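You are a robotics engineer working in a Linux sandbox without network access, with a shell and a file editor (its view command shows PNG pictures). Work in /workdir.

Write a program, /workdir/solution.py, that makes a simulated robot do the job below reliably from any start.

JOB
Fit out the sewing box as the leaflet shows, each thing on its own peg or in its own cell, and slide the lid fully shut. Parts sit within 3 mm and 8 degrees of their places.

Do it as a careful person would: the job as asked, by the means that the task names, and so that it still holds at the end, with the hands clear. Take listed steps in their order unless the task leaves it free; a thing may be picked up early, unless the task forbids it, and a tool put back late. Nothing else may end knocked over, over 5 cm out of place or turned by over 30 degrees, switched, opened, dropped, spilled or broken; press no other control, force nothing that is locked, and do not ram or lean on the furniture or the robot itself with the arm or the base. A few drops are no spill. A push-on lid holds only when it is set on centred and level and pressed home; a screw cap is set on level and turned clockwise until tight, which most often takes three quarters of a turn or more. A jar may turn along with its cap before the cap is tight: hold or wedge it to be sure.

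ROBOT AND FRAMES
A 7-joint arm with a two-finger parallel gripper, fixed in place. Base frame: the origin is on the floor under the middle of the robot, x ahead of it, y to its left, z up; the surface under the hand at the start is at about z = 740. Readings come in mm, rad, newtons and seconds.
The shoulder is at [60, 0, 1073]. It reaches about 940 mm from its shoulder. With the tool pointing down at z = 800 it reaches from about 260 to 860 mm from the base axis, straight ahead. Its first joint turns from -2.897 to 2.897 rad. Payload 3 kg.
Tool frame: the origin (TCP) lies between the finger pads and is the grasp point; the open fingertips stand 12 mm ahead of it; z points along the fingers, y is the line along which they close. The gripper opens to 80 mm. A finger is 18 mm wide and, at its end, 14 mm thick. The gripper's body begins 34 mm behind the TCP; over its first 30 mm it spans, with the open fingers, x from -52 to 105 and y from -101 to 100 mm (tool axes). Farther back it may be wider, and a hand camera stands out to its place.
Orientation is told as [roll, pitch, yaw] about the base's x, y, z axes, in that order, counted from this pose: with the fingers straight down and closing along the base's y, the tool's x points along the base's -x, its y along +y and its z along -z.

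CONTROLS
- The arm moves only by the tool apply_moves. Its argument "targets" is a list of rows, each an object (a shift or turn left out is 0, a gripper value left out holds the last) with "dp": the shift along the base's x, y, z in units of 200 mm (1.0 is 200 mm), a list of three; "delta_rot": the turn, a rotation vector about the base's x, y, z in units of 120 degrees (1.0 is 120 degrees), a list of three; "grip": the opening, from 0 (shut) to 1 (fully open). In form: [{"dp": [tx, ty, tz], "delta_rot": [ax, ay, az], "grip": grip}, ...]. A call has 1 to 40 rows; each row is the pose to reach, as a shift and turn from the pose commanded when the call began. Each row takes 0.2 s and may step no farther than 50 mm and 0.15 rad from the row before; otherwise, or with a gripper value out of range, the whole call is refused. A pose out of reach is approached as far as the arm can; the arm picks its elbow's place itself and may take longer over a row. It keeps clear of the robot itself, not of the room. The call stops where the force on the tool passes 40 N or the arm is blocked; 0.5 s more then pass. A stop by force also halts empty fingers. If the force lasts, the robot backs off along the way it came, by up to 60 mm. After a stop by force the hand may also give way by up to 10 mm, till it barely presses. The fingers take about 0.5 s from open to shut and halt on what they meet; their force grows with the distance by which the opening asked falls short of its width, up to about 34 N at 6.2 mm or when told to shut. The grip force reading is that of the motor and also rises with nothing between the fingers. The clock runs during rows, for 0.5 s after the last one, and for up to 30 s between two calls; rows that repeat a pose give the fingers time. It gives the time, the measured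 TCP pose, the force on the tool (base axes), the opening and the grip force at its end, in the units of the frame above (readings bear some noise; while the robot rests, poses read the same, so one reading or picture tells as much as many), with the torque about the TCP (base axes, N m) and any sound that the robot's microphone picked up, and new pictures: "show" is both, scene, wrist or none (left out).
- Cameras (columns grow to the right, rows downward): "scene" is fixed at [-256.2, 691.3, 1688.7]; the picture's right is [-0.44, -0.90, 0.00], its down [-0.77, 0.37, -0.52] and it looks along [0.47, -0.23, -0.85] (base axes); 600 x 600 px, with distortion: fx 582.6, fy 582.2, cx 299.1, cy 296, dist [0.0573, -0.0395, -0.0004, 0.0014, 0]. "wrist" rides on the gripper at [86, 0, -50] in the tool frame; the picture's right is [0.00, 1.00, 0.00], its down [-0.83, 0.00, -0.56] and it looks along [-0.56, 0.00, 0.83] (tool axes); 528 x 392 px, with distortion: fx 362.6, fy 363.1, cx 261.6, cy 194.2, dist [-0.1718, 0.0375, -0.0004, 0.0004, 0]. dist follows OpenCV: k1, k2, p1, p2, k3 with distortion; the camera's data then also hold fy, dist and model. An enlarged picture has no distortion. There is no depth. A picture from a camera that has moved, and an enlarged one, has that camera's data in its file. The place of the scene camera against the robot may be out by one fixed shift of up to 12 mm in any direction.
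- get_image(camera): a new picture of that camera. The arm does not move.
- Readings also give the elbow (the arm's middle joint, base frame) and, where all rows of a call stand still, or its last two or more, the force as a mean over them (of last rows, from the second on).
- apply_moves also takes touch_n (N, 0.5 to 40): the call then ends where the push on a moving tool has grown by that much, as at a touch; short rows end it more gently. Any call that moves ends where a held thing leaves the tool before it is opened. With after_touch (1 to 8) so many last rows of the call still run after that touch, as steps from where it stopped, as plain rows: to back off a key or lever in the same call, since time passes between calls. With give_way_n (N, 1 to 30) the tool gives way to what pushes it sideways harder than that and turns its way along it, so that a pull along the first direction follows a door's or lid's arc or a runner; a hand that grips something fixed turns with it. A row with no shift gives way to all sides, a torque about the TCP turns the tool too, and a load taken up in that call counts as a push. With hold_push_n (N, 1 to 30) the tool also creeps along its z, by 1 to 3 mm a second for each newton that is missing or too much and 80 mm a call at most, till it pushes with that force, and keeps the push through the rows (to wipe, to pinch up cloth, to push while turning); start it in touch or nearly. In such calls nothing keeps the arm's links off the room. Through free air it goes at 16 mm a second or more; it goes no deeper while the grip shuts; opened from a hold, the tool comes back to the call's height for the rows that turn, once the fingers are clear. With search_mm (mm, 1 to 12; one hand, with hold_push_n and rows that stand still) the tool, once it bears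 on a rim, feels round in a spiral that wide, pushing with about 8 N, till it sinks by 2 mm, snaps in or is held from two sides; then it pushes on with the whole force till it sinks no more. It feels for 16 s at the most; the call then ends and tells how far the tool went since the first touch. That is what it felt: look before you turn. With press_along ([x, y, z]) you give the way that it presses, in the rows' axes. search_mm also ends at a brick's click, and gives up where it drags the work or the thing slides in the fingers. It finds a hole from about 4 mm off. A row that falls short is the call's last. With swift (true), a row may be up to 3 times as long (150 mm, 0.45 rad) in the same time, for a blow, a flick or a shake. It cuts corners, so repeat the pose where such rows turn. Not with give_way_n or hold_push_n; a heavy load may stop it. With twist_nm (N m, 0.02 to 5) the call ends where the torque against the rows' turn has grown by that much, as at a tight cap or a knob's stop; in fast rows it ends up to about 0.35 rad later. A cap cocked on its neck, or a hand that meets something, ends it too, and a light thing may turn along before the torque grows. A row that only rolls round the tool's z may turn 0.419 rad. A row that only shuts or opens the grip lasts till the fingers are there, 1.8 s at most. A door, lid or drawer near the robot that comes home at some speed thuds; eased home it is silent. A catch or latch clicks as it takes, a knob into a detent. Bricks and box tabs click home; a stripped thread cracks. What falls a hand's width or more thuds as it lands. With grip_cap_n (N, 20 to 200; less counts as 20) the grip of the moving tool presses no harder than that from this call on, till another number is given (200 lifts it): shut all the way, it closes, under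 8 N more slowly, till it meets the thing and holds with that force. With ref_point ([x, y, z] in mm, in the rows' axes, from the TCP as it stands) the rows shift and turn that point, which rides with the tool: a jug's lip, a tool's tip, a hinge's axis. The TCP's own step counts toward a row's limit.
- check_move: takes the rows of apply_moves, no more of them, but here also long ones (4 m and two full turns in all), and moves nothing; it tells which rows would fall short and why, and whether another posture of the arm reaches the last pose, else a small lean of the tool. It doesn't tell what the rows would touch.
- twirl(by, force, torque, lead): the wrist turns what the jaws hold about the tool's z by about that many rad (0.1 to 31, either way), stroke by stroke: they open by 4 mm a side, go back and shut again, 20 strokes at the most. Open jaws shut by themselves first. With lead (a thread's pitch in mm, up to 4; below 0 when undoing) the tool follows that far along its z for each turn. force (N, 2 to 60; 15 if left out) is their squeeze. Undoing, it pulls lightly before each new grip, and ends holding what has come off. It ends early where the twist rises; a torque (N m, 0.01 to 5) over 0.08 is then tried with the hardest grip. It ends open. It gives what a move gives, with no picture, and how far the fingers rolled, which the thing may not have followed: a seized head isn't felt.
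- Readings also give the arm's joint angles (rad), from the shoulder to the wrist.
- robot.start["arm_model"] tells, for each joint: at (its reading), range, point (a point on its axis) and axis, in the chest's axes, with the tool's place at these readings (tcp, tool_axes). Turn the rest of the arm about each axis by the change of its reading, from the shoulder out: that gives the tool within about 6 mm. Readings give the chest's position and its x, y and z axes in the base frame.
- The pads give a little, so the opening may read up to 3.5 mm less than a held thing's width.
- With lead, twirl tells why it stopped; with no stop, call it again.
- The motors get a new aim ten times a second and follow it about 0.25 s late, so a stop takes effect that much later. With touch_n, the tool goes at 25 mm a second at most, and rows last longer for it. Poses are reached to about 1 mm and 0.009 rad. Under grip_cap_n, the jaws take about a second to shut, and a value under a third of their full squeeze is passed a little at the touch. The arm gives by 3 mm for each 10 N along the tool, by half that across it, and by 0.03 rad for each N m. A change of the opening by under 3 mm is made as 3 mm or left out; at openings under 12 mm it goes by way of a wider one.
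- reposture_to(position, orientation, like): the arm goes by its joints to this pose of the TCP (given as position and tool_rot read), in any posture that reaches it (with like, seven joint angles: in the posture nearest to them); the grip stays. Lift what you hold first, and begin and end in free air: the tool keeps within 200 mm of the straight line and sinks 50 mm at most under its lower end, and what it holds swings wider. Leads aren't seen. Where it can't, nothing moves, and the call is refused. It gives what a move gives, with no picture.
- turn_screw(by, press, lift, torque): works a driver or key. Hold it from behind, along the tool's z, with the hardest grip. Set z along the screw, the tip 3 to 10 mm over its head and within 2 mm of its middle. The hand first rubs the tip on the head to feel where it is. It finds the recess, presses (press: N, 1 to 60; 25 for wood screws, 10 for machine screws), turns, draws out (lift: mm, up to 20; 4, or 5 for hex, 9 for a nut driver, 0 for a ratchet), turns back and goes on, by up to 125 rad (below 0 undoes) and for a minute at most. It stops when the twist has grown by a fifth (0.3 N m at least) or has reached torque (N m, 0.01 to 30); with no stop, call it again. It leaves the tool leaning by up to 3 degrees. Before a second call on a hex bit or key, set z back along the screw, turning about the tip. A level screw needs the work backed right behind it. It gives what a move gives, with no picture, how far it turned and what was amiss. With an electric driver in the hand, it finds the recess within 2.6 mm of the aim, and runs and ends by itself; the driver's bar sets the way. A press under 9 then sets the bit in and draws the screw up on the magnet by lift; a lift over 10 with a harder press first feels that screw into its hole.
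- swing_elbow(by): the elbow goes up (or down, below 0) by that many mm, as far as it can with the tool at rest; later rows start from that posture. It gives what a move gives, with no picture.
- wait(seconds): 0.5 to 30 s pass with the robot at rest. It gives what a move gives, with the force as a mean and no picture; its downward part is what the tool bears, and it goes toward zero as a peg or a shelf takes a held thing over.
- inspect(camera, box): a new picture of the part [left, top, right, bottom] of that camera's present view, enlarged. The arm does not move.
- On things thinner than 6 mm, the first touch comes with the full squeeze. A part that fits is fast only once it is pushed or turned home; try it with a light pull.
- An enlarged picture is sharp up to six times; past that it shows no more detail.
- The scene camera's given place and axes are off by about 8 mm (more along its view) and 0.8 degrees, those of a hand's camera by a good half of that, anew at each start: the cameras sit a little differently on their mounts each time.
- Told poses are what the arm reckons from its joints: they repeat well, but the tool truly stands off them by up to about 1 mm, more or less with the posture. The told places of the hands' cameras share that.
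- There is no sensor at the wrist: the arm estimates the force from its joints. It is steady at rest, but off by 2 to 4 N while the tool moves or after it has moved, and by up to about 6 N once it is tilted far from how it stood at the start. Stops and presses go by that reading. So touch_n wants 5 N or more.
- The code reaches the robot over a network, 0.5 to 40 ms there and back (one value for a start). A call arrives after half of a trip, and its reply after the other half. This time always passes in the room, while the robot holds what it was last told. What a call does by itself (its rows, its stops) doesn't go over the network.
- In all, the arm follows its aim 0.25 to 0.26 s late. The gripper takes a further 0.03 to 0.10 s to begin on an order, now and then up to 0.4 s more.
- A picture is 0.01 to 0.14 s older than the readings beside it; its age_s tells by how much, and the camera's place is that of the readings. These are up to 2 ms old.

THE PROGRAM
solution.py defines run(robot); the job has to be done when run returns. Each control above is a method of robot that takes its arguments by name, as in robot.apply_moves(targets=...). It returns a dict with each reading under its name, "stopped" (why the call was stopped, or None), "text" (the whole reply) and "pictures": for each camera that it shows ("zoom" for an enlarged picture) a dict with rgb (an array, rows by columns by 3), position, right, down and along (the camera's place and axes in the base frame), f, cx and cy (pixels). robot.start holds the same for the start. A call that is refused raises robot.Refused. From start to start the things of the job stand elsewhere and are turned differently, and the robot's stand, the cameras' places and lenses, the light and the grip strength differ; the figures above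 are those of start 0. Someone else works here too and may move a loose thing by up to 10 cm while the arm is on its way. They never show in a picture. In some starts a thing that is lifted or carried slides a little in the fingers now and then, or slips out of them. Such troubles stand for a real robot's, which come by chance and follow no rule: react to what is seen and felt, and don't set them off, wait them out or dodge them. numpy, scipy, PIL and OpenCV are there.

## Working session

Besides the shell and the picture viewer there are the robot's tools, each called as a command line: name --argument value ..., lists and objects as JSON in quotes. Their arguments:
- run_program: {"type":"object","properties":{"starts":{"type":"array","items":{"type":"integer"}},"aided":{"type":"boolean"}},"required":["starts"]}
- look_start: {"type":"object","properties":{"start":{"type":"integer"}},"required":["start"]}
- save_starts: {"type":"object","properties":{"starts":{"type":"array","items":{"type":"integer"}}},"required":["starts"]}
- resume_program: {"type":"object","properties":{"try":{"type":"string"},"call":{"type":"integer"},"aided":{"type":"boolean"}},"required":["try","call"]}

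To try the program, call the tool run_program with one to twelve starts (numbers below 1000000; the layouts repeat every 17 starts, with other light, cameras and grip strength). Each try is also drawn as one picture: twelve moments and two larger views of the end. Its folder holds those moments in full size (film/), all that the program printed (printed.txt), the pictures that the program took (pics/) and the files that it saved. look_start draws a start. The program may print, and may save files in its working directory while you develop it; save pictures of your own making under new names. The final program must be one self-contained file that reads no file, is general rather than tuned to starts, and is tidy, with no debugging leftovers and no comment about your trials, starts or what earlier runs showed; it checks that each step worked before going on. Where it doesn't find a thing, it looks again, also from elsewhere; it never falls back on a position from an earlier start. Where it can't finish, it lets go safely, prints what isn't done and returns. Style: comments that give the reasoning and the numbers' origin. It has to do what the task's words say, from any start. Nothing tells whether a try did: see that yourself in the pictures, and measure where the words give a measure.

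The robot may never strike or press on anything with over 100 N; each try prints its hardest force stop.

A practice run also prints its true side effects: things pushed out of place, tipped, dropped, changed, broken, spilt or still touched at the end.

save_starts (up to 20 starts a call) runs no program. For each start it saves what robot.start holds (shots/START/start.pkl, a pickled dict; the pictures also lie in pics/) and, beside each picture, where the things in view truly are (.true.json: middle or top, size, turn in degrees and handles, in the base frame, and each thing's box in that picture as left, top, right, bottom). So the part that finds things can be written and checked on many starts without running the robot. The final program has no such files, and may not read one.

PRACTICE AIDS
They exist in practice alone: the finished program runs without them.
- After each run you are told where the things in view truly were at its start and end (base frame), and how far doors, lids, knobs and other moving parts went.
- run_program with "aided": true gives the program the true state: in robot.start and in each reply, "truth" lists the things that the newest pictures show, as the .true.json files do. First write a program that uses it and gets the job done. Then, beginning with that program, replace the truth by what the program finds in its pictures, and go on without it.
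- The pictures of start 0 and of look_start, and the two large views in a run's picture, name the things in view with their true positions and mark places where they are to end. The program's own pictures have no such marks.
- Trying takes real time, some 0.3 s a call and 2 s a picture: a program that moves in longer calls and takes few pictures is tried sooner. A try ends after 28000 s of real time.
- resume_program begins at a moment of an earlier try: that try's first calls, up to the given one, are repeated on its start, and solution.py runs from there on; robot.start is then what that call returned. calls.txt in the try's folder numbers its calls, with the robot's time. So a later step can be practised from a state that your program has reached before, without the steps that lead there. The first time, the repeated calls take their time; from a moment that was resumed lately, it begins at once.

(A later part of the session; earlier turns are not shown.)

```bash
cd /workdir && wc -l src/*.py && cat src/g_job.py
```

```text
    88 src/a_head.py
   283 src/b_shapes.py
   323 src/c_vision.py
   373 src/d_things.py
   208 src/e_arm.py
   322 src/f_bench.py
   450 src/g_job.py
  2047 total
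# --------------------------------------------------------------------- job

class Fitting(Part):
    """A part with its place on a base, which is the box or the bobbin block.

    Where the fingers don't fit beside it, it is let go up to drop mm above its
    seat; guided tells that a peg or groove then leads it down.
    """

    def __init__(self, kind, base, place, drop=0, guided=True):
        super().__init__(kind)
        self.base, self.place, self.drop, self.guided = base, place, drop, guided

    @property
    def home(self):
        return self.base.pose @ self.place

    def errors(self):
        """How far it is from its place: mm and degrees."""
        home, poses = self.home, [self.pose @ same for same in self.kind.alike]
        if self.kind.is_round:
            degrees = min(angle(pose[:3, 2], home[:3, 2]) for pose in poses)
        else:
            degrees = np.degrees(min(norm(rotvec(home, pose)) for pose in poses))
        return norm(self.middle - carry(home, self.shape.middle)), degrees

    def settle(self):
        """Once home it rests level on its seat: keep only the measured shift and heading.
        Of the poses that look alike the nearest counts, so the block's pins keep their order."""
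        home = self.home
        off = min((inv(home) @ self.pose @ same for same in self.kind.alike), key=lambda p: -np.trace(p))
        self.pose = home @ shift(*off[:2, 3]) @ turn(Z, heading(off[:3, 0]))

    def is_home(self):
        """Within the task's 3 mm and 8 degrees, less a little for the measuring."""
        if self.pose is None or self.base.pose is None:
            return False
        mm, degrees = self.errors()
        return mm < 2.5 and degrees < 7


def leaflet_steps(box):
    """The parts in the leaflet's order, each with its place as the leaflet shows it.
    A divider's x points away from the tall wall at one of its ends."""
    block = Fitting(BLOCK, box, shift(0, CELL_Y, FLOOR), 22, guided=False)
    return [
        Fitting(LONG, box, shift(0, LONG_Y, FLOOR)),
        *(Fitting(SHORT, box, shift(x, CELL_Y, FLOOR) @ turn(Z, 90)) for x in (-SHORT_X, SHORT_X)),
        *(Fitting(reel, box, shift(x, PEG_Y, FLOOR), 23.5) for reel, x in zip(REELS, PEG_XS)),
        Fitting(THIMBLE, box, shift(POST_X, PEG_Y, POST_SEAT), 10),
        block,
        *(Fitting(BOBBIN, block, shift(*pin, BLOCK_TOP), 9.5) for pin in PINS),
        Fitting(TAPE, box, shift(CELL_X, CELL_Y, FLOOR), 22, guided=False),
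        Fitting(CUSHION, box, shift(-CELL_X, CELL_Y, FLOOR), 30, guided=False),
    ]


class Job:
    def __init__(self, robot):
        self.box, self.lid = Part(BOX), Part(LID)
        self.steps = leaflet_steps(self.box)
        self.bench = Bench(robot, self.box, self.lid, [Part(RACK), *self.steps])
        self.arm = self.bench.arm
        self.width = self.grasped = 0.0     # of the held part: its true width, and the opening read
        self.bias = np.eye(4)               # by which the picture misplaces the held part
        self.failed = []                    # tool poses at which taking the present part has failed
        self.parked = set()                 # the parts that have been set on a free spot

    # ---- planning

    def takes(self, part):
        """The options for taking the part from where it is; the pads need 3 mm of play each."""
        pose, kind = part.pose, part.kind
        if len(kind.alike) >= len(SPINS) and abs(pose[2, 2]) < 0.998:
            # Spin a leaning round thing in thought so that one of the grips closes level.
            pose = pose @ turn(Z, heading(pose[2, :2]))
        poses = [pose @ same for same in kind.alike]
        rolls = (0,) if kind is LID else (0, -8, 8, -16, 16)
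        return Options(kind.grips, poses, 0, self.bench.obstacles(part), 6, self.failed, rolls)

    def gives(self, part, grips, count):
        """The options for letting the part go at count heights over its seat; the pads open by 2 mm each."""
        drops = 0.3 + np.r_[np.linspace(0, part.drop, count * bool(part.drop) or 1), part.drop + np.r_[0.7, 1.5, 3]]
        poses = [shift(z=drop) @ part.home @ same for drop in drops for same in part.kind.alike]
        costs = drops * (0.15 if part.guided else 0.5) + 6 * np.maximum(drops - 0.3 - part.drop, 0)
        return Options(grips, poses, np.repeat(costs, len(part.kind.alike)), self.bench.obstacles(part), 4)

    def parks(self, part, grips, tilt):
        """The options for setting the part down on a free spot of the board, upright (tilt 0)
        or lying (90).  The camera leaves the hand no quarter turn close to the board, so a round
        part may be let go leaning, by up to half the angle at which it would topple."""
        bench, shape = self.bench, part.shape
        spots = carry(bench.board, grid(np.arange(-330, 331, 15), np.arange(-150, 151, 15), [BOARD_HEIGHT]))
        awkward = abs(norm((spots - SHOULDER)[:, :2], axis=1) - 540) / 12
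        rests = [(turn(X, -tilt), 0)]
        if part.kind.is_round:
            leans = np.arange(0, heading([shape.middle[2], shape.solids[:, 3].max()]) / 2 + 1, 15)
            rests = [(turn(Y, side * (tilt + lean)), lean / 10) for lean in leans for side in (-1, 1)]
        poses, costs = [], []
        for (rest, cost), spun in itertools.product(rests, SPINS):
            rest = part.kind.grounded(rest)
            rest = spun @ shift(*-carry(rest, shape.middle)[:2]) @ rest
            if not poses or not part.kind.is_round:
                points = spots[:, None] + carry(rest, shape.skin[:14])
                room = distance(bench.things(part), points, 70).min(1)
                inward = (BOARD_HALF - abs(carry(inv(bench.board), points)[..., :2])).min((1, 2))
                scores = np.where((room > 6) & (inward > 5), room + np.minimum(inward, 50) - awkward, -np.inf)
            poses.append(shift(*spots[scores.argmax()] + 0.3 * Z) @ rest)
            costs.append(cost if np.isfinite(scores.max()) else np.inf)
        return Options(grips, poses, costs, bench.obstacles(part), 8)

    def plan_aside(self, part, takes):
        """A plan to stand the part on a free spot.  Upside down, or lying in a tight
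        place, it may have to be laid there first, which costs another move."""
        upright, lying = (Plan(takes, self.parks(part, part.kind.grips, tilt)) for tilt in (0, 90))
        return lying if lying.cost + (100 if part in self.parked else 12) < upright.cost else upright

    def choose(self, part):
        """A plan for the part's next move, and whether that move ends in its place."""
        takes, gives = self.takes(part), self.gives(part, part.kind.grips, 9)
        direct, ideal = Plan(takes, gives), Plan(gives)
        # Setting it down on the way is a second move, worth it only for a much better plan.
        if direct.cost <= ideal.cost + 9:
            return direct, True
        aside = self.plan_aside(part, takes)
        return (direct, True) if direct.cost < aside.cost + ideal.cost else (aside, False)

    # ---- handling

    def grasp(self, part, plan, views):
        """Grip the part; False if it has moved since the views or isn't held as planned."""
        arm, bench, width = self.arm, self.bench, plan.grip.width
        relative = inv(part.pose) @ plan.tools[0]
        opening = width + 6 + 2 * np.clip(plan.rooms[0] - 3, 0, 4)
        if bench.travel(shift(z=50) @ plan.tools[0], opening):
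            view, cover = bench.snap(), bench.cover(part)
            pose = refine(part.shape, part.pose, [view] + views, spread_of(0.5, 15 / part.shape.radius), cover)
            in_sight = view.sees(carry(pose, part.kind.core), cover).mean() > 0.5
            if in_sight and likeness(part.kind, pose, [view], cover) < 0.2:
                return False
            tool = pose @ relative
            arm.go(shift(z=45) @ tool)
            if arm.feel(tool) or norm(arm.pose[:3, 3] - tool[:3, 3]) < 1.5:
                arm.grip(0)
                # The pads give, so the opening reads up to 3.5 mm under the width.
                if max(1, width - 4.5) < arm.opening < width + 2:
                    planned = inv(plan.grip.pose)
                    bench.held, bench.hold = part, inv(arm.pose) @ tool @ planned
                    bench.hold[1, 3] = planned[1, 3]        # the pads have centred it
                    self.width, self.grasped, self.bias = width, arm.opening, np.eye(4)
                    return True
                arm.grip(opening)
            arm.rise(50)
        self.failed.append(plan.tools[0])
        return False

    def lift(self):
        self.arm.rise(45)
        return self.still_held()

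    def still_held(self):
        bench = self.bench
        if self.arm.opening < max(0.8, self.grasped - 3):
            bench.held.pose, bench.held = self.arm.pose @ bench.hold, None
        return bench.held is not None

    def measure_hold(self, view):
        """See how the part sits in the fingers.  One view tells distance poorly, so the
        part is taken to slide only as gravity pulls it, and to pivot between the pads."""
        bench, fits = self.bench, []
        part, axes = bench.held, view.tool[:3, :3]
        along = np.c_[np.cross(axes[:, 1], Z), axes[:, 1], Z]
        lever = part.middle - carry(view.tool, (0, 0, TIP - 5))
        for mm, degrees, handicap in ((0.6, 1, 1), (4, 7, 0.8)):
            degrees = min(degrees, 120 * mm / part.shape.radius)
            sag = 2 if part is self.lid else 0.5
            spread = spread_of((0.3, 0.3, mm), (sag, degrees, 0.5), along, axes, lever)
            pose = refine(part.shape, part.pose @ self.bias, [view], spread)
            fits.append((handicap * likeness(part.kind, pose, [view]), pose @ inv(self.bias)))
        score, pose = best_of(fits)
        if score > 0.15:
            part.pose, bench.hold = pose, inv(view.tool) @ pose
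        return score

    def carry_to(self, tool):
        """Take the held part there and measure it in the fingers; the view, or None if it is lost."""
        self.bench.travel(tool)
        if not self.still_held():
            return None
        view = self.bench.snap()
        self.measure_hold(view)
        return view

    def let_go(self, opening):
        bench = self.bench
        bench.held.pose, bench.held = self.arm.pose @ bench.hold, None
        self.arm.grip(opening)
        self.arm.rise(50)

    def lower_divider(self, part, goal):
        """A divider has 0.5 mm of play at each end.  So it is dipped in at the tall wall
        first, laid against that wall, and only then levelled and led down into its ribs."""
        arm, home = self.arm, part.home
        end, dip = part.shape.solids[:, 0].min(), 2 * (part.kind is LONG)
        way = []
        for x, z, degrees in ((2, 60, dip), (2, 40, dip), (-1, 40, dip), (-1, 37, dip / 3), (-0.5, 30, 0)):
            change = shift(end + x, 0, z) @ turn(Y, -degrees) @ shift(-end)
            way += route(way[-1] if way else arm.aim, home @ change @ inv(home) @ goal, 2.5 if z < 60 else 10)
        # The bevels need some push to guide it; it is down when it meets the floor.
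        if arm.follow(way, touch_n=12):
            arm.feel(shift(z=-2) @ goal, touch=12)

    def set_in(self, part, plan):
        """Carry the held part over its place, aim by a picture, and lower it by feel."""
        arm, bench, tool = self.arm, self.bench, plan.tools[-1]
        for aside in ((0, 0), (0, 0), (0, 1.2), (0, -1.2), (1.2, 0), (-1.2, 0)):
            foot = carry(tool @ bench.hold, part.shape.skin)[:, 2].min()
            view = self.carry_to(shift(z=self.box.pose[2, 3] + RIM + 13 - foot) @ tool)
            if view is None:
                return
            for base in dict.fromkeys([self.box, part.base]):
                if not bench.track(base, [view]):
                    bench.relocate(base)
            gives = self.gives(part, [Grip(inv(bench.hold), self.width)], 30)
            gives.prefer(tool)
            plan = Plan(gives)
            if np.isinf(plan.cost):
                break
            tool = plan.tools[0]
            if norm((tool - view.tool)[:2, 3]) > 10 or norm(arm.aim[:3, 3] - view.tool[:3, 3]) > 10:
                continue        # too far from where the picture was taken: aim again
            goal = shift(*part.home[:3, :2] @ aside) @ tool
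            arm.go(raised(goal, arm.aim[2, 3]))
            if part.kind in (LONG, SHORT):
                self.lower_divider(part, goal)
                reached = arm.pose[2, 3] < goal[2, 3] + 8
            else:
                reached = arm.feel(goal, 25) or arm.pose[2, 3] < goal[2, 3] + 1.5
            if not self.still_held():
                return
            if reached:
                self.let_go(self.width + 4 + 2 * np.clip(plan.rooms[0] - 3, 0, 3))
                part.pose = part.home
                return
        self.set_down(part)

    def set_down(self, part, plan=None):
        """Set the held part on a free spot, to be taken again from there."""
        arm, bench = self.arm, self.bench
        for tilt in (0, 90):
            if plan is None or np.isinf(plan.cost):
                plan = Plan(self.parks(part, [Grip(inv(bench.hold), self.width)], tilt))
        if np.isinf(plan.cost):
            raise Stuck(f"there is no way to set the {part.kind.name} down")
        planned = plan.tools[-1]
        goal = planned @ inv(plan.grip.pose)
        if self.carry_to(shift(z=25 + part.shape.radius / 3) @ planned) is None:
            return
        # Of the poses that look alike, take the one that turns the hand least.
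        tool = min((goal @ same @ inv(bench.hold) for same in part.kind.alike),
                   key=lambda pose: norm(rotvec(planned, pose)))
        arm.feel(raised(tool, arm.aim[2, 3]), 0)
        arm.feel(shift(z=-0.8) @ tool)
        self.let_go(self.width + 12)
        self.parked.add(part)

    def install(self, part):
        """Move the part until a look shows it in its place."""
        self.failed = []
        for _ in range(9):
            views = self.bench.locate(part)
            if not views:
                return False
            if part.is_home():
                part.settle()
                return True
            if part.kind is TAPE:
                self.bench.find_tab(part, views)
            plan, final = self.choose(part)
            if np.isinf(plan.cost):
                if not self.make_room(part):
                    return False
            elif self.grasp(part, plan, views) and self.lift():
                (self.set_in if final else self.set_down)(part, plan)
        return False

    def make_room(self, part):
        """Move a loose neighbour away from a part that the hand can't get at; False if there is none."""
        def gap(other):
            return distance([part], carry(other.pose, other.shape.skin), 200).min()

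        loose = [other for other in self.bench.known(part) if other in self.steps and not other.is_home()]
        for other in sorted(loose, key=gap):
            if gap(other) < 60 and (views := self.bench.locate(other)):
                plan = self.plan_aside(other, self.takes(other))
                if np.isfinite(plan.cost):
                    if self.grasp(other, plan, views) and self.lift():
                        self.set_down(other, plan)
                    self.bench.locate(other)
                    return True
        return False

    def recheck(self):
        """Before the lid goes on: see that no part was put out of place by a later one."""
        bench = self.bench
        views = bench.look_at(carry(self.box.pose, [(0, 0, FLOOR)]), 220, bench.cover(), 3)
        if not bench.track(self.box, views):
            bench.relocate(self.box)
        for part in self.steps:
            if part.is_home():
                score, pose = bench.fit(part, views)
                # A part that the others hide too much for a fit is taken to be where it was seen.
                part.pose = pose if score > SURE else part.pose
            if not part.is_home() and part.base.pose is not None:
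                self.install(part)

    # ---- the lid

    def lid_pose(self, depth, lift=0.5):
        """The lid with its nose so far into the grooves, and so high over the sill."""
        return self.box.pose @ shift(MOUTH_X + LID_HALF - depth, 0, SILL + lift)

    def lid_depth(self):
        """How far the lid is in its grooves; 0 if it is elsewhere."""
        if self.lid.pose is None:
            return 0
        start = self.lid_pose(0)
        x, y, z = carry(inv(start) @ self.lid.pose, (KNOB_X, 0, 0))
        return KNOB_X - x if np.hypot(y, z) < 4 and norm(rotvec(start, self.lid.pose)) < 0.1 else 0

    def lid_at(self, depth):
        return Options(LID.grips, [self.lid_pose(depth)], 0, self.bench.obstacles(self.lid), 6)

    def tare_lid(self):
        """The lid's nose is out of the picture, 16 cm from the knob, where the fit's least
        bias would be millimetres.  So learn that bias while the held lid still lies flat."""
        bench, pose = self.bench, self.arm.pose @ self.bench.hold
        flat = shift(*pose[:2, 3], self.box.pose[2, 3]) @ turn(Z, heading(pose[:3, 0]))
        if abs(pose[2, 3] - flat[2, 3]) < 2.5 and norm(rotvec(pose, flat)) < 0.03:
            pose = flat
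        view = bench.snap()
        self.measure_hold(view)
        self.bias = inv(pose) @ self.lid.pose
        bench.hold = inv(view.tool) @ pose

    def enter_lid(self):
        """Lead the held lid half way into its grooves.  Their mouth is 6 mm high and narrows
        to 4; the lid is 3 thick.  If its nose misses, the light box is shoved along without
        a force that could be felt, so the fixed camera watches the box."""
        arm, bench, lift = self.arm, self.bench, 1.4
        for _ in range(4):
            if self.carry_to(self.lid_pose(-20, 25) @ inv(bench.hold)) is None:
                return
            tool = self.lid_pose(-10, lift) @ inv(bench.hold)
            arm.go(raised(tool, arm.aim[2, 3]))
            arm.feel(tool)
            # The hand's own small error of angle tells at the nose too: make up for it.
            nose = carry(bench.hold, (-LID_HALF, 0, 0))
            amends, seen = shift(*carry(tool, nose) - carry(arm.pose, nose)), bench.watch_box()
            for stage in ([(-8, lift), (4, lift), (16, lift - 0.9)], [(45, lift - 0.9)]):
                tools = [arm.aim] + [amends @ self.lid_pose(*step) @ inv(bench.hold) for step in stage]
                arm.follow([pose for a, b in itertools.pairwise(tools) for pose in route(a, b, 2)], touch_n=15)
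                seen = bench.watch_box(seen)
                self.lid.pose = arm.pose @ bench.hold
                if self.lid_depth() < stage[-1][0] - 5:
                    break
            depth = self.lid_depth()
            if depth > 25:
                arm.follow(route(arm.aim, self.lid_pose(130) @ inv(bench.hold), 5), touch_n=20)
                if self.still_held():
                    self.let_go(self.width + 12)
                return
            # Stuck at once, it was under the sill; stuck later, it was against the grooves' lips.
            lift += 1.5 if depth < 2 else -1.5
            arm.go(amends @ self.lid_pose(-12, 1) @ inv(bench.hold), 3)
            if not self.still_held():
                return
        self.set_down(self.lid)

    def push_lid(self):
        """Push the lid home with one finger behind the knob, so that only its own weight
        rubs in the grooves.  2 mm more than the way needs move the box, not the lid."""
        arm, play = self.arm, 4
        plan = Plan(self.takes(self.lid), self.lid_at(GROOVE_LENGTH + play + 2))
        if np.isinf(plan.cost):
            raise Stuck("the lid's knob is out of reach")
        start, end = plan.tools
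        self.bench.travel(shift(z=25) @ start, plan.grip.width + 2 * play)
        if arm.feel(start):
            arm.feel(end, 20, 20)
            arm.go(shift(*play * self.box.pose[:3, 0]) @ arm.aim, 2)
            self.lid.pose = self.lid_pose(GROOVE_LENGTH)
        arm.rise(50)

    def shut_lid(self):
        """Move the lid until a look shows it shut."""
        self.failed = []
        for _ in range(9):
            views = self.bench.locate(self.lid)
            if not views:
                return False
            depth = self.lid_depth()
            if depth > GROOVE_LENGTH - 1.2:
                return True
            if depth > 0:
                self.push_lid()
                continue
            plan = Plan(self.takes(self.lid), self.lid_at(-20), self.lid_at(130))
            if np.isinf(plan.cost):
                raise Stuck("the lid can't be brought to its grooves")
            if self.grasp(self.lid, plan, views):
                self.tare_lid()
                if self.lift():
                    self.enter_lid()
        return False

    # ---- the whole

    def work(self):
        """Do all steps; tells whether the lid is shut.  It stays off while a part is amiss."""
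        self.bench.take_stock()
        for part in self.steps:
            if part.base is self.box or part.base.is_home():
                self.install(part)
        self.recheck()
        return all(part.is_home() for part in self.steps) and self.shut_lid()

    def retire(self):
        """Put down what is still held, and take the hand clear."""
        arm, bench = self.arm, self.bench
        if bench.held:
            with contextlib.suppress(Stuck):
                self.set_down(bench.held)
        if bench.held:
            arm.feel(shift(z=TABLE - arm.aim[2, 3]) @ arm.aim)
            self.let_go(OPEN)
        arm.go(raised(arm.aim, TABLE + 220))


def run(robot):
    job, shut = Job(robot), False
    try:
        shut = job.work()
    except (Stuck, robot.Refused) as trouble:
        print("Stopped:", trouble)
    with contextlib.suppress(robot.Refused):
        job.retire()
    undone = [f"the {part.kind.name} is not in its place" for part in job.steps if not part.is_home()]
    undone += ["the lid is not shut"] * (not shut)
    print("Not done: " + "; ".join(undone) if undone else "Done: all parts are in place and the lid is shut.")
```

```bash
cd /workdir && cat src/e_arm.py
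```

```text
# --------------------------------------------------------------------- arm

SHOULDER = np.array([60.0, 0.0, 1073.0])
OPEN = 80.0


def twist(poses):
    """The tool's turn about the upright (degrees), its lean left aside."""
    r = poses[..., :3, :3] @ DOWN[:3, :3]
    return np.degrees(np.arctan2(r[..., 1, 0] - r[..., 0, 1], r[..., 0, 0] + r[..., 1, 1]))


def bearing(points):
    return np.degrees(np.arctan2(points[..., 1], points[..., 0] - SHOULDER[0]))


def spin(poses):
    """How far the last joint is from the middle of its range, which spans 164 degrees each way."""
    return wrap(twist(poses) - bearing(poses[..., :3, 3]) - 45)


def strain(poses):
    """A cost for how awkward each tool pose is; infinite where it is out of reach.

    By the arm's model the wrist's centre lies 207 mm behind the TCP and 88 mm
    toward the shoulder, and the elbow keeps it 205 to 719 mm from the shoulder.
    """
    ahead = poses[..., :3, 2]
    wrist = poses[..., :3, 3] - 207 * ahead - SHOULDER
    reach = norm(wrist - 88 * unit(wrist - (wrist * ahead).sum(-1, keepdims=True) * ahead), axis=-1)
    tilt, turned = np.degrees(np.arccos(np.clip(-ahead[..., 2], -1, 1))), abs(spin(poses))
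    roll = np.degrees(np.arcsin(np.clip(poses[..., 2, 1], -1, 1)))
    cost = ((tilt / 25) ** 2 + (roll / 12) ** 2
            + 4 * (ramp(reach, 665, 710) + ramp(reach, 275, 220) + ramp(turned, 110, 150)))
    return np.where((reach > 710) | (reach < 220) | (turned > 150) | (tilt > 58), np.inf, cost)


def route(start, end, stride):
    """Poses on the straight way to end, at most stride mm and 0.13 rad apart.
    The hand turns that way round which keeps the last joint in its range."""
    leans = [rotvec(turn(Z, twist(pose)) @ DOWN, pose) for pose in (start, end)]
    count = int(norm(end[:3, 3] - start[:3, 3]) / stride) + 1
    while True:
        poses = [start]
        for t in np.arange(1, count + 1) / count:
            point = (1 - t) * start[:3, 3] + t * end[:3, 3]
            upright = turn(Z, bearing(point) + 45 + (1 - t) * spin(start) + t * spin(end)) @ DOWN
            poses.append(nudge(upright, np.r_[point, (1 - t) * leans[0] + t * leans[1]], np.zeros(3)))
        sharpest = max(norm(rotvec(a, b)) for a, b in itertools.pairwise(poses))
        if sharpest <= 0.13:
            return poses[1:]
        count = int(count * sharpest / 0.125) + 1


def raised(pose, z):
    """The pose lifted to at least that height."""
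    return shift(z=max(0.0, z - pose[2, 3])) @ pose


@lru_cache(maxsize=100)
def hand_points(opening, fine):
    """Points on the hand in the tool frame, and the extra room that each should get.
    Without fine only the corners are given."""
    def between(low, high, step):
        return np.linspace(low, high, int((high - low) / step) + 2 if fine else 2)

    # A finger by its z: half width, inner and outer face.  It is straight for
    # 18 mm from the tip and then bends outward to its mount.
    zs, halves, inners, outers = np.array([(-34, 11, 11, 26), (-22, 9, 10, 25), (-4, 9, 0, 15), (TIP, 9, 0, 14.3)]).T
    points = []
    for z in np.unique(np.r_[zs, between(zs[0], TIP, 2.5)]):
        half, inner, outer = (np.interp(z, zs, values) for values in (halves, inners, outers))
        xs, ys = between(-half, half, 3), between(inner, outer, 3)
        points += [(x, s * (opening / 2 + y), z) for x, y in grid(xs, ys) for s in (-1, 1)
                   if z == TIP or abs(x) == half or y == outer]
    fingers = len(points)
    # Body, the block at its back, the camera, and the wrist above them.
    for xs, ys, zs in (((-20, 20), (-101, 101), (-50, -35)), ((-32, 32), (-103, 103), (-100, -55)),
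                       ((-52, -28), (-18, 18), (-75, -45)), ((70, 100), (-22, 22), (-69, -47)),
                       ((70, 110), (-22, 22), (-100, -66)), ((-55, 55), (-55, 55), (-280, -100))):
        block = grid(between(*xs, 12), between(*ys, 12), between(*zs, 25))
        points += [p for p in block if p[0] in xs or p[1] in ys or p[2] == zs[1]]
    return np.array(points), 3.0 * (np.arange(len(points)) >= fingers)


def clearance(things, tools, opening, fine=True, most=10.0):
    """The least room, up to most, between the hand and the things at each tool pose."""
    points, extra = hand_points(round(opening), fine)
    spots = points @ tools[:, :3, :3].transpose(0, 2, 1) + tools[:, None, :3, 3]
    return np.minimum((distance(things, spots, most + 3) - extra).min(1), most)


class Arm:
    """Moves by absolute tool poses, in the frame in which the wrist camera's place is told."""

    def __init__(self, robot):
        self.robot = robot
        camera_says = told_pose(robot.start["pictures"]["wrist"]) @ inv(MOUNT)
        self.offset = camera_says[:3, 3] - robot.start["position"]
        self.read(robot.start)
        self.aim = self.pose

    def read(self, reply):
        self.pose = shift(*(reply["position"] + self.offset))
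        self.pose[:3, :3] = Rotation.from_euler("xyz", reply["tool_rot"]).as_matrix() @ DOWN[:3, :3]
        self.opening, self.force = reply["gripper_width"], np.array(reply["ft_force"])

    def rows(self, poses):
        return [{"dp": list((pose[:3, 3] - self.aim[:3, 3]) / 200),
                 "delta_rot": list(rotvec(self.aim, pose) / np.radians(120))} for pose in poses]

    def follow(self, poses, opening=None, **options):
        """Go through the poses; tells whether the last one was reached without a stop."""
        while poses:
            # A row tells its turn from where the call began, so keep that under half a turn.
            count = next((i for i, p in enumerate(poses[:40]) if norm(rotvec(self.aim, p)) > 2.8), 40)
            leg, poses = poses[:count], poses[count:]
            grip = {} if opening is None else {"grip": min(opening / OPEN, 1.0)}
            reply = self.robot.apply_moves(targets=[row | grip for row in self.rows(leg)], **options)
            self.read(reply)
            miss = np.r_[self.pose[:3, 3] - leg[-1][:3, 3], rotvec(leg[-1], self.pose)]
            if reply["stopped"] or norm(miss[:3]) > 2.5 or norm(miss[3:]) > 0.025:
                self.aim = self.pose
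                return False
            # The next rows count from the pose commanded, which the readings only
            # scatter round: follow them slowly.
            self.aim = nudge(leg[-1], 0.25 * miss, leg[-1][:3, 3])
        return True

    def go(self, pose, stride=20):
        return self.follow(route(self.aim, pose, stride))

    def feel(self, pose, slow=15, touch=7):
        """Go there unless something is touched; the last slow mm at 10 mm/s,
        since the arm runs on for a quarter of a second after a touch."""
        way = self.aim[:3, 3] - pose[:3, 3]
        near = shift(*(unit(way) * slow)) @ pose
        poses = route(self.aim, near, 5) + route(near, pose, 2) if norm(way) > slow else route(self.aim, pose, 2)
        return self.follow(poses, touch_n=touch)

    def rise(self, mm):
        """Straight up, gently at first."""
        start = shift(z=min(mm, 12)) @ self.aim
        return self.follow(route(self.aim, start, 5) + route(start, shift(z=mm) @ self.aim, 20))

    def grip(self, opening):
        self.read(self.robot.apply_moves(targets=[{"grip": min(opening / OPEN, 1.0)}]))


# ---------------------------------------------------------------- planning

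class Options:
    """One end of a transfer: what each grip costs at each pose that the thing may have
    there.  The costs start too low and are worked out only where they may matter."""

    def __init__(self, grips, poses, costs, obstacles, play, shunned=(), rolls=(0,)):
        """With rolls, the pads may also stand askew by so many degrees: closing, they tip the thing."""
        self.grips, self.obstacles, self.play = grips, obstacles, play
        square = np.array(poses) @ np.array([grip.pose for grip in grips])[:, None]
        self.tools = np.hstack([square @ shift(z=TIP - 3) @ turn(X, roll) @ shift(z=3 - TIP) for roll in rolls])
        askew = np.outer([grip.width for grip in grips], np.repeat(np.abs(rolls), len(poses))) / 50
        self.plain = strain(self.tools) + costs + askew
        for tool in shunned:
            apart = abs(self.tools - tool)
            self.plain += 4 * ((apart[..., :3, :3].max((2, 3)) < 0.2) & (apart[..., :3, 3].max(2) < 15))
        self.costs, self.room = self.plain.copy(), np.zeros(self.plain.shape)
        self.least = self.costs.min(1)
        self.checks = np.zeros(self.plain.shape, int)

    def prefer(self, tool):
        """Charge for turning the hand away from this pose."""
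        self.plain += abs(spin(self.tools) - spin(tool)) / 15
        self.costs = self.plain.copy()

    def improve(self, g):
        """Check the best pose for this grip one step further; False if nothing is left to check."""
        best = self.costs[g].argmin()
        if self.checks[g, best] == 2:
            return False
        fine = bool(self.checks[g, best])
        cheapest = np.argsort(self.costs[g])[:50]
        some = [best] if fine else cheapest[(self.checks[g, cheapest] == 0) & np.isfinite(self.costs[g, cheapest])]
        room = clearance(self.obstacles, self.tools[g, some], self.grips[g].width + self.play, fine)
        crowding = np.where(room > 0.4, 12 / np.clip(room, 0.4, 8) - 1.5, np.inf)
        self.room[g, some], self.costs[g, some] = room, self.plain[g, some] + crowding
        self.checks[g, some] += 1
        self.least[g] = self.costs[g].min()
        return True


class Plan:
    """The cheapest grip that suits all ends; for each end the index of the thing's
    pose, the tool's pose and the room round the hand.  Its cost is infinite if none does."""

    def __init__(self, *ends):
        grips = ends[0].grips
        own = np.array([grip.cost for grip in grips])
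        while True:
            totals = own + sum(end.least for end in ends)
            g = totals.argmin()
            if np.isinf(totals[g]) or not any(end.improve(g) for end in ends):
                break
        self.cost, self.grip = totals[g], grips[g]
        self.picks = [end.costs[g].argmin() for end in ends]
        self.tools = [end.tools[g, i] for end, i in zip(ends, self.picks)]
        self.rooms = [end.room[g, i] for end, i in zip(ends, self.picks)]
```

```bash
cd /workdir && cat src/f_bench.py
```

```text
# ------------------------------------------------------------------- bench

class Stuck(Exception):
    """The job can't go on; the text tells why."""


def aimed(point, yaw, pitch, far):
    """The tool pose that puts a point in the middle of the wrist picture, so far away."""
    return shift(*point) @ turn(Z, yaw) @ turn(Y, pitch) @ DOWN @ shift(*-carry(MOUNT, far * Z))


def best_of(found):
    return max(found, key=lambda pair: pair[0])


class Bench:
    """What is known of the table and the things on it, and the ways to look and move there."""

    def __init__(self, robot, box, lid, others):
        self.robot, self.arm, self.camera, self.scene = robot, Arm(robot), Camera(), Camera()
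        self.box, self.lid, self.parts = box, lid, [box, lid, *others]
        self.board = None
        self.ground, self.leaflet, self.clutter = [], [], []
        self.held, self.hold = None, None       # the part in the fingers and its pose in the tool frame

    def known(self, *but):
        """The parts that stand somewhere known; one in the fingers doesn't count."""
        return [part for part in self.parts if part.pose is not None and part not in (self.held, *but)]

    def things(self, *but):
        return self.known(*but) + self.leaflet + self.clutter

    def obstacles(self, *but):
        return self.ground + self.things(*but)

    def cover(self, *but):
        """All that may hide something; the lid is milky enough to count."""
        return self.known(*but) + self.leaflet + [self.held] * (self.held not in (None, *but))

    def in_box(self, points, margin=0):
        """Which points are in, over or within the margin of the box."""
        return (abs(carry(inv(self.box.pose), points)[..., :2]) - margin < (118, 75.5)).all(-1)

    def on_table(self, points):
        """Which points lie where a part may be: on the table, within 16 cm of the board."""
        x, y, _ = carry(inv(self.board), points).T
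        return (abs(x) < BOARD_HALF[0] + 160) & (y > -BOARD_HALF[1] - 50) & (y < BOARD_HALF[1] + 160)

    # ---- moving

    def travel(self, goal, opening=None):
        """Up, across and down to a pose, as low as leaves the hand and its load 12 mm of room."""
        arm, obstacles = self.arm, self.obstacles()
        for high in max(arm.aim[2, 3], goal[2, 3]) + np.arange(0, 400, 20):
            start, end = raised(arm.aim, high), raised(goal, high)
            tools = np.array(route(start, end, 15))
            if clearance(obstacles, tools, OPEN, False, 15).min() < 15:
                continue
            if self.held:
                load = carry(self.hold, self.held.shape.skin)
                if distance(obstacles, np.array([carry(tool, load) for tool in tools]), 12).min() < 12:
                    continue
            if clearance(obstacles, tools, OPEN, True, 12).min() >= 12:
                break
        stride, poses = 30 if self.held else 45, []
        for a, b in itertools.pairwise([arm.aim, start, end, goal]):
            if not np.allclose(a, b):
                # The arm lags behind: a repeated row keeps it from cutting the corner.
                poses += route(a, b, stride) + [b]
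        return arm.follow(poses, opening)

    # ---- looking

    def snap(self):
        view = View(self.robot.get_image(camera="wrist")["pictures"]["wrist"], self.camera, self.arm.opening)
        if self.held:
            self.held.pose = view.tool @ self.hold
        return view

    def view_from(self, goal):
        self.travel(goal, None if self.held else OPEN)
        return self.snap()

    def overview(self, point, yaw, pitch, far):
        """A view from high above, with less pitch where the arm couldn't reach so far."""
        goals = np.array([aimed(point, yaw, less, far) for less in np.arange(pitch, -30, -3)])
        return self.view_from(goals[np.maximum(strain(goals), 6).argmin()])

    def survey(self, swing=0):
        """Two rows of four views that overlap and cover the board and 15 cm round it."""
        yaw = heading(self.board[:3, 1]) + swing
        spots = [(x, -80, 30, 340) for x in (345, 115, -115, -345)]
        spots += [(x, 170, 25, 370) for x in (-345, -115, 115, 345)]
        return [self.overview(carry(self.board, (x, y, 5)), yaw, pitch, far) for x, y, pitch, far in spots]

    def look_at(self, points, far, cover, count=2):
        """Views of these points from different sides, chosen to hide little of them."""
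        centre, views = points.mean(0), []
        goals = np.array([aimed(centre, yaw, pitch, far * factor) for yaw, pitch, factor
                          in grid(np.arange(0, 360, 20), (-20, -5, 10, 25), (1, 1.4))])
        eyes = (goals @ MOUNT)[:, :3, 3]
        costs = strain(goals) + 6 * (norm(eyes - centre, axis=1) / far - 1)
        costs[clearance(self.obstacles(), goals, OPEN, False, 25) < 20] = np.inf
        for thing in cover:
            if norm(thing.middle - centre) < thing.shape.radius + 100:
                back = inv(thing.pose)
                costs += [15 * thing.shape.hides(carry(back, points), carry(back, eye)).mean() for eye in eyes]
        # Long edges tell nothing along their length, so the views have to differ across a thing.
        extent = np.cov(points.T, bias=True) + 80 * np.eye(3)
        sights = unit((eyes - centre) @ np.linalg.cholesky(inv(extent)))
        while len(views) < count and np.isfinite(costs.min()):
            best = (costs + abs(spin(goals) - spin(self.arm.aim)) / 60).argmin()
            views.append(self.view_from(goals[best]))
            costs += 12 * ramp(sights @ sights[best], np.cos(0.8), np.cos(0.25))
        return views

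    def look_at_part(self, part):
        points = carry(part.pose, part.kind.core[:16])
        return self.look_at(points, 145 + 0.9 * part.shape.radius, self.cover(part))

    def find(self, part, views, near=None, radius=np.inf, wanted=1):
        """Where in the views this part may be, as (likeness, pose), best first."""
        others, cover, top = self.things(part), self.cover(part), self.board[2, 3] + BOARD_HEIGHT

        def allowed(points, inside=False):
            close = True if near is None else norm((points - near)[:, :2], axis=1) < radius
            right_side = True if part in (self.box, self.lid) else self.in_box(points) == inside
            return close & right_side & self.on_table(points) & (distance(others, points, 1) > 0)

        found = search(part.kind, views, [top - 3], allowed, cover, wanted)
        if near is not None and part is self.lid:
            found += search(part.kind, views, [top + SILL + 4], allowed, cover)
        elif near is not None and part is not self.box and self.in_box(near, 40):
            # In the box it may lie on the floor, on the block or on top of a peg.
            levels = top + FLOOR + np.array([0, 14, 28])
            found += search(part.kind, views, levels, lambda points: allowed(points, True), cover)
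        return distinct(part.kind, found)

    def fit(self, part, views):
        """The part's likeness and pose in the views, if it is about where it is thought to be."""
        cover, spread = self.cover(part), spread_of(1.5, min(4, 90 / part.shape.radius))
        return best_variant(part.kind, refine(part.shape, part.pose, views, spread, cover), views, cover)

    def guesses(self, part):
        """Places where the part may be, from ever wider searches."""
        if part.pose is not None:
            last = np.r_[part.middle[:2], self.board[2, 3]]
            yield part.pose
            yield from [pose for _, pose in self.find(part, self.look_at(last[None], 300, []), last)[:2]]
        for swing in (90, 0):
            yield from [pose for _, pose in self.find(part, self.survey(swing))[:3]]
            if part is not self.box:
                views = self.look_at(self.box.middle[None], 230 + swing / 2, [], 3)
                yield from [pose for _, pose in self.find(part, views, self.box.middle, 140)[:2]]

    def locate(self, part):
        """Measure a part from close by, after searching for it if need be.
        Gives the views that show it; none if it isn't found."""
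        for guess in self.guesses(part):
            part.pose = guess
            views, expected = self.look_at_part(part), part.middle
            if part is not self.box and self.in_box(expected):
                self.track(self.box, views)
            found = [self.fit(part, views)]
            if found[0][0] < 0.6:
                found += self.find(part, views, expected, 25 + 0.3 * part.shape.radius)
            if best_of(found)[0] < LIKELY:
                found += self.find(part, views, expected)
            score, pose = best_of(found)
            if score > LIKELY and norm(carry(pose, part.shape.middle) - expected) > 25:
                part.pose = pose
                views = self.look_at_part(part)
                score, pose = self.fit(part, views)
            if score > LIKELY:
                part.pose = pose
                return views
        part.pose = None
        return []

    def find_tab(self, tape, views):
        """Turn the tape measure's pose so that x points to its metal tab; False if that doesn't
        show.  The tab is a gap in the yellow of the case, in views that face it."""
        tab, spins = grid([25.7, 27], [-2.2, 0, 2.2], [6.5, 9, 11.5]), stances((X, 0, 360, 180))
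        votes, seen = np.zeros((2, len(spins)))

        def tally(views):
            for view, (i, spun) in itertools.product(views, enumerate(spins)):
                pose = tape.pose @ spun
                eye = carry(inv(pose), view.eye)
                if abs(heading(eye - tab[0])) < 50:
                    points = carry(pose, tab[tape.shape.hides(tab, 2 * tab[0] - eye, 1)])
                    pixels = view.project(points[view.sees(points, self.cover())])
                    votes[i] += (1 - 2 / 255 * sample(view.mask("yellow"), pixels)).sum()
                    seen[i] += len(pixels)

        def face(i):
            flank = carry(tape.pose @ spins[i], [(18.2, -17.5, 4), (25.2, 0, 4), (18.2, 17.5, 4)])
            tally(self.look_at(flank, 160, self.cover(), 1))

        tally(views)
        for i in (0, 60, 120, 30, 90, 150, *range(15, 180, 30)):
            if votes.max() < 4 and seen[i] < 4:
                face(i)
        face(votes.argmax())
        tape.pose = tape.pose @ spins[np.convolve(np.tile(votes, 3), np.ones(3), "same")[180:360].argmax()]
        return votes.max() >= 4

    def track(self, part, views):
        """Follow the box, or the block in it: both are light and get shoved a little.
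        Tells whether the views show it near where it was."""
        cover = self.cover(part)
        poses = [refine(part.shape, part.pose, views, spread_of((mm, mm, 0.4), (0.02, 0.02, mm / 3)), cover)
                 for mm in (1.2, 3)]
        score, pose = best_of((likeness(part.kind, pose, views, cover) * handicap, pose)
                              for pose, handicap in zip(poses, (1, 0.9)))
        # Rightly placed, the box has a likeness of 0.55 or more; the block is half hidden.
        seen = score > (0.45 if part is self.box else 0.2)
        if seen:
            self.move(part, pose)
        return seen

    def move(self, base, pose):
        """Note a new pose of the box or the block; what is in the box has gone along."""
        change = pose @ inv(base.pose)
        for part in self.known(base) if base is self.box else []:
            if self.in_box(part.middle):
                part.pose = change @ part.pose
        base.pose = pose

    def relocate(self, base):
        """Measure the box or the block anew, wherever it is now."""
        before = base.pose
        found = self.locate(base)
        after, base.pose = base.pose, before
        if not found:
            raise Stuck(f"the {base.kind.name} is no longer in sight")
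        self.move(base, min((after @ same for same in base.kind.alike), key=lambda p: norm(rotvec(before, p))))

    def watch_box(self, before=None):
        """The box's pose as the fixed camera shows it.  That camera is off by a centimetre
        or two, so only the change since an earlier such pose counts: the box is moved by that."""
        whole = View(self.robot.start["pictures"]["scene"], self.scene)
        middle, half = whole.project(self.box.middle) - MARGIN, 160 * whole.scale(self.box.middle)
        corners = np.clip(np.r_[middle - half, middle + half], 0, whole.rgb.shape[0] - 2 * MARGIN)
        reply = self.robot.inspect(camera="scene", box=[int(c) for c in corners])
        views = [View(reply["pictures"]["zoom"], self.scene)]
        if before is None:
            starts, mm = [self.box.pose @ shift(x, y) for x, y in grid(*[np.arange(-36, 37, 12)] * 2)], 5
        else:
            starts, mm = [before @ shift(-x) for x in (0, 10, 20, 30)], 4
        spread = spread_of((mm, mm, 0.05), (0.02, 0.02, 1))
        poses = [refine(BOX.shape, start, views, spread) for start in starts]
        score, pose = best_of((likeness(BOX, pose, views, self.known(self.box)), pose) for pose in poses)
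        if score < LIKELY:
            return before
        if before is not None:
            self.move(self.box, self.box.pose @ inv(before) @ pose)
        return pose

    # ---- taking stock

    def rough_board(self):
        """The board as the fixed camera shows it, good to about 3 cm."""
        picture = self.robot.start["pictures"]["scene"]
        for yaw in (0, 40, -80):
            if yaw:     # the arm may have hidden it
                self.arm.go(shift(*SHOULDER) @ turn(Z, yaw) @ shift(*-SHOULDER) @ self.arm.aim)
                picture = self.robot.get_image(camera="scene")["pictures"]["scene"]
            self.scene.balance([picture])
            board = find_board([View(picture, self.scene)], TABLE + BOARD_HEIGHT)
            if board is not None:
                return board
        raise Stuck("the blue board is not in sight")

    def find_box(self, views):
        """Find the box, and on it calibrate the wrist camera."""
        top = self.board[2, 3] + BOARD_HEIGHT
        rough = [guess for view in views for guess in propose(BOX, BOX.usual, view, top, self.on_table, ())]
        for _, pose, _ in sorted(rough, key=lambda guess: -guess[0])[:3]:
            middle = carry(pose, BOX.shape.middle)
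            around = [self.overview(middle, bearing(middle) + yaw, pitch, 290)
                      for yaw, pitch in ((-75, 5), (-40, 35), (0, -10), (45, 30), (90, 0), (130, 25))]
            # Views with the box off their middle keep its heading apart from the camera's roll.
            around += [view for view in views if view.sees(carry(pose, BOX.shape.edges[:, :3])).mean() > 0.4]
            fits = []
            for start in (pose, pose @ half_turn(Z)):       # only the low sill tells its ends apart
                self.camera.error = np.eye(4)
                fitted = calibrate(self.camera, BOX.shape, calibrate(self.camera, BOX.shape, start, around), around)
                fits.append((likeness(BOX, fitted, around), (fitted, self.camera.error)))
            score, (pose, self.camera.error) = best_of(fits)
            # A good camera gives 0.67 here, and half of that with the ends mistaken.
            if score > 0.37:
                self.camera.clarity = min(1.0, score / 0.67) ** 1.3
                return pose
        raise Stuck("the sewing box is not in sight")

    def take_stock(self):
        """Find everything before anything is moved, so that the hand can keep clear of it."""
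        self.board = self.rough_board()
        views = self.survey()
        self.camera.balance([{"rgb": view.rgb} for view in views])
        self.box.pose = self.find_box(views)
        self.board = find_board(views, self.box.pose[2, 3])
        if self.board is None:
            raise Stuck("the blue board is not in sight")
        table = Shape(1).solid((-900, 900), (-600, 600), (-200, 0))
        self.ground = [Thing(board_shape(), self.board), Thing(table, self.board)]
        self.leaflet, self.clutter = find_leaflet(views[4:], self.board), find_clutter(views, self.board)
        # Big things first: they hide the small ones.
        kinds = sorted({part.kind for part in self.parts[1:]},
                       key=lambda kind: (kind is not RACK, -kind.shape.radius, kind.name))
        sure = [self.box]
        for kind in kinds:
            parts = [part for part in self.parts if part.kind is kind]
            for part, (score, pose) in zip(parts, self.find(parts[0], views, wanted=len(parts))):
                part.pose = pose
                sure += [part] * bool(score > SURE)
        for part in self.parts:
            if part not in sure:
                self.locate(part)
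```

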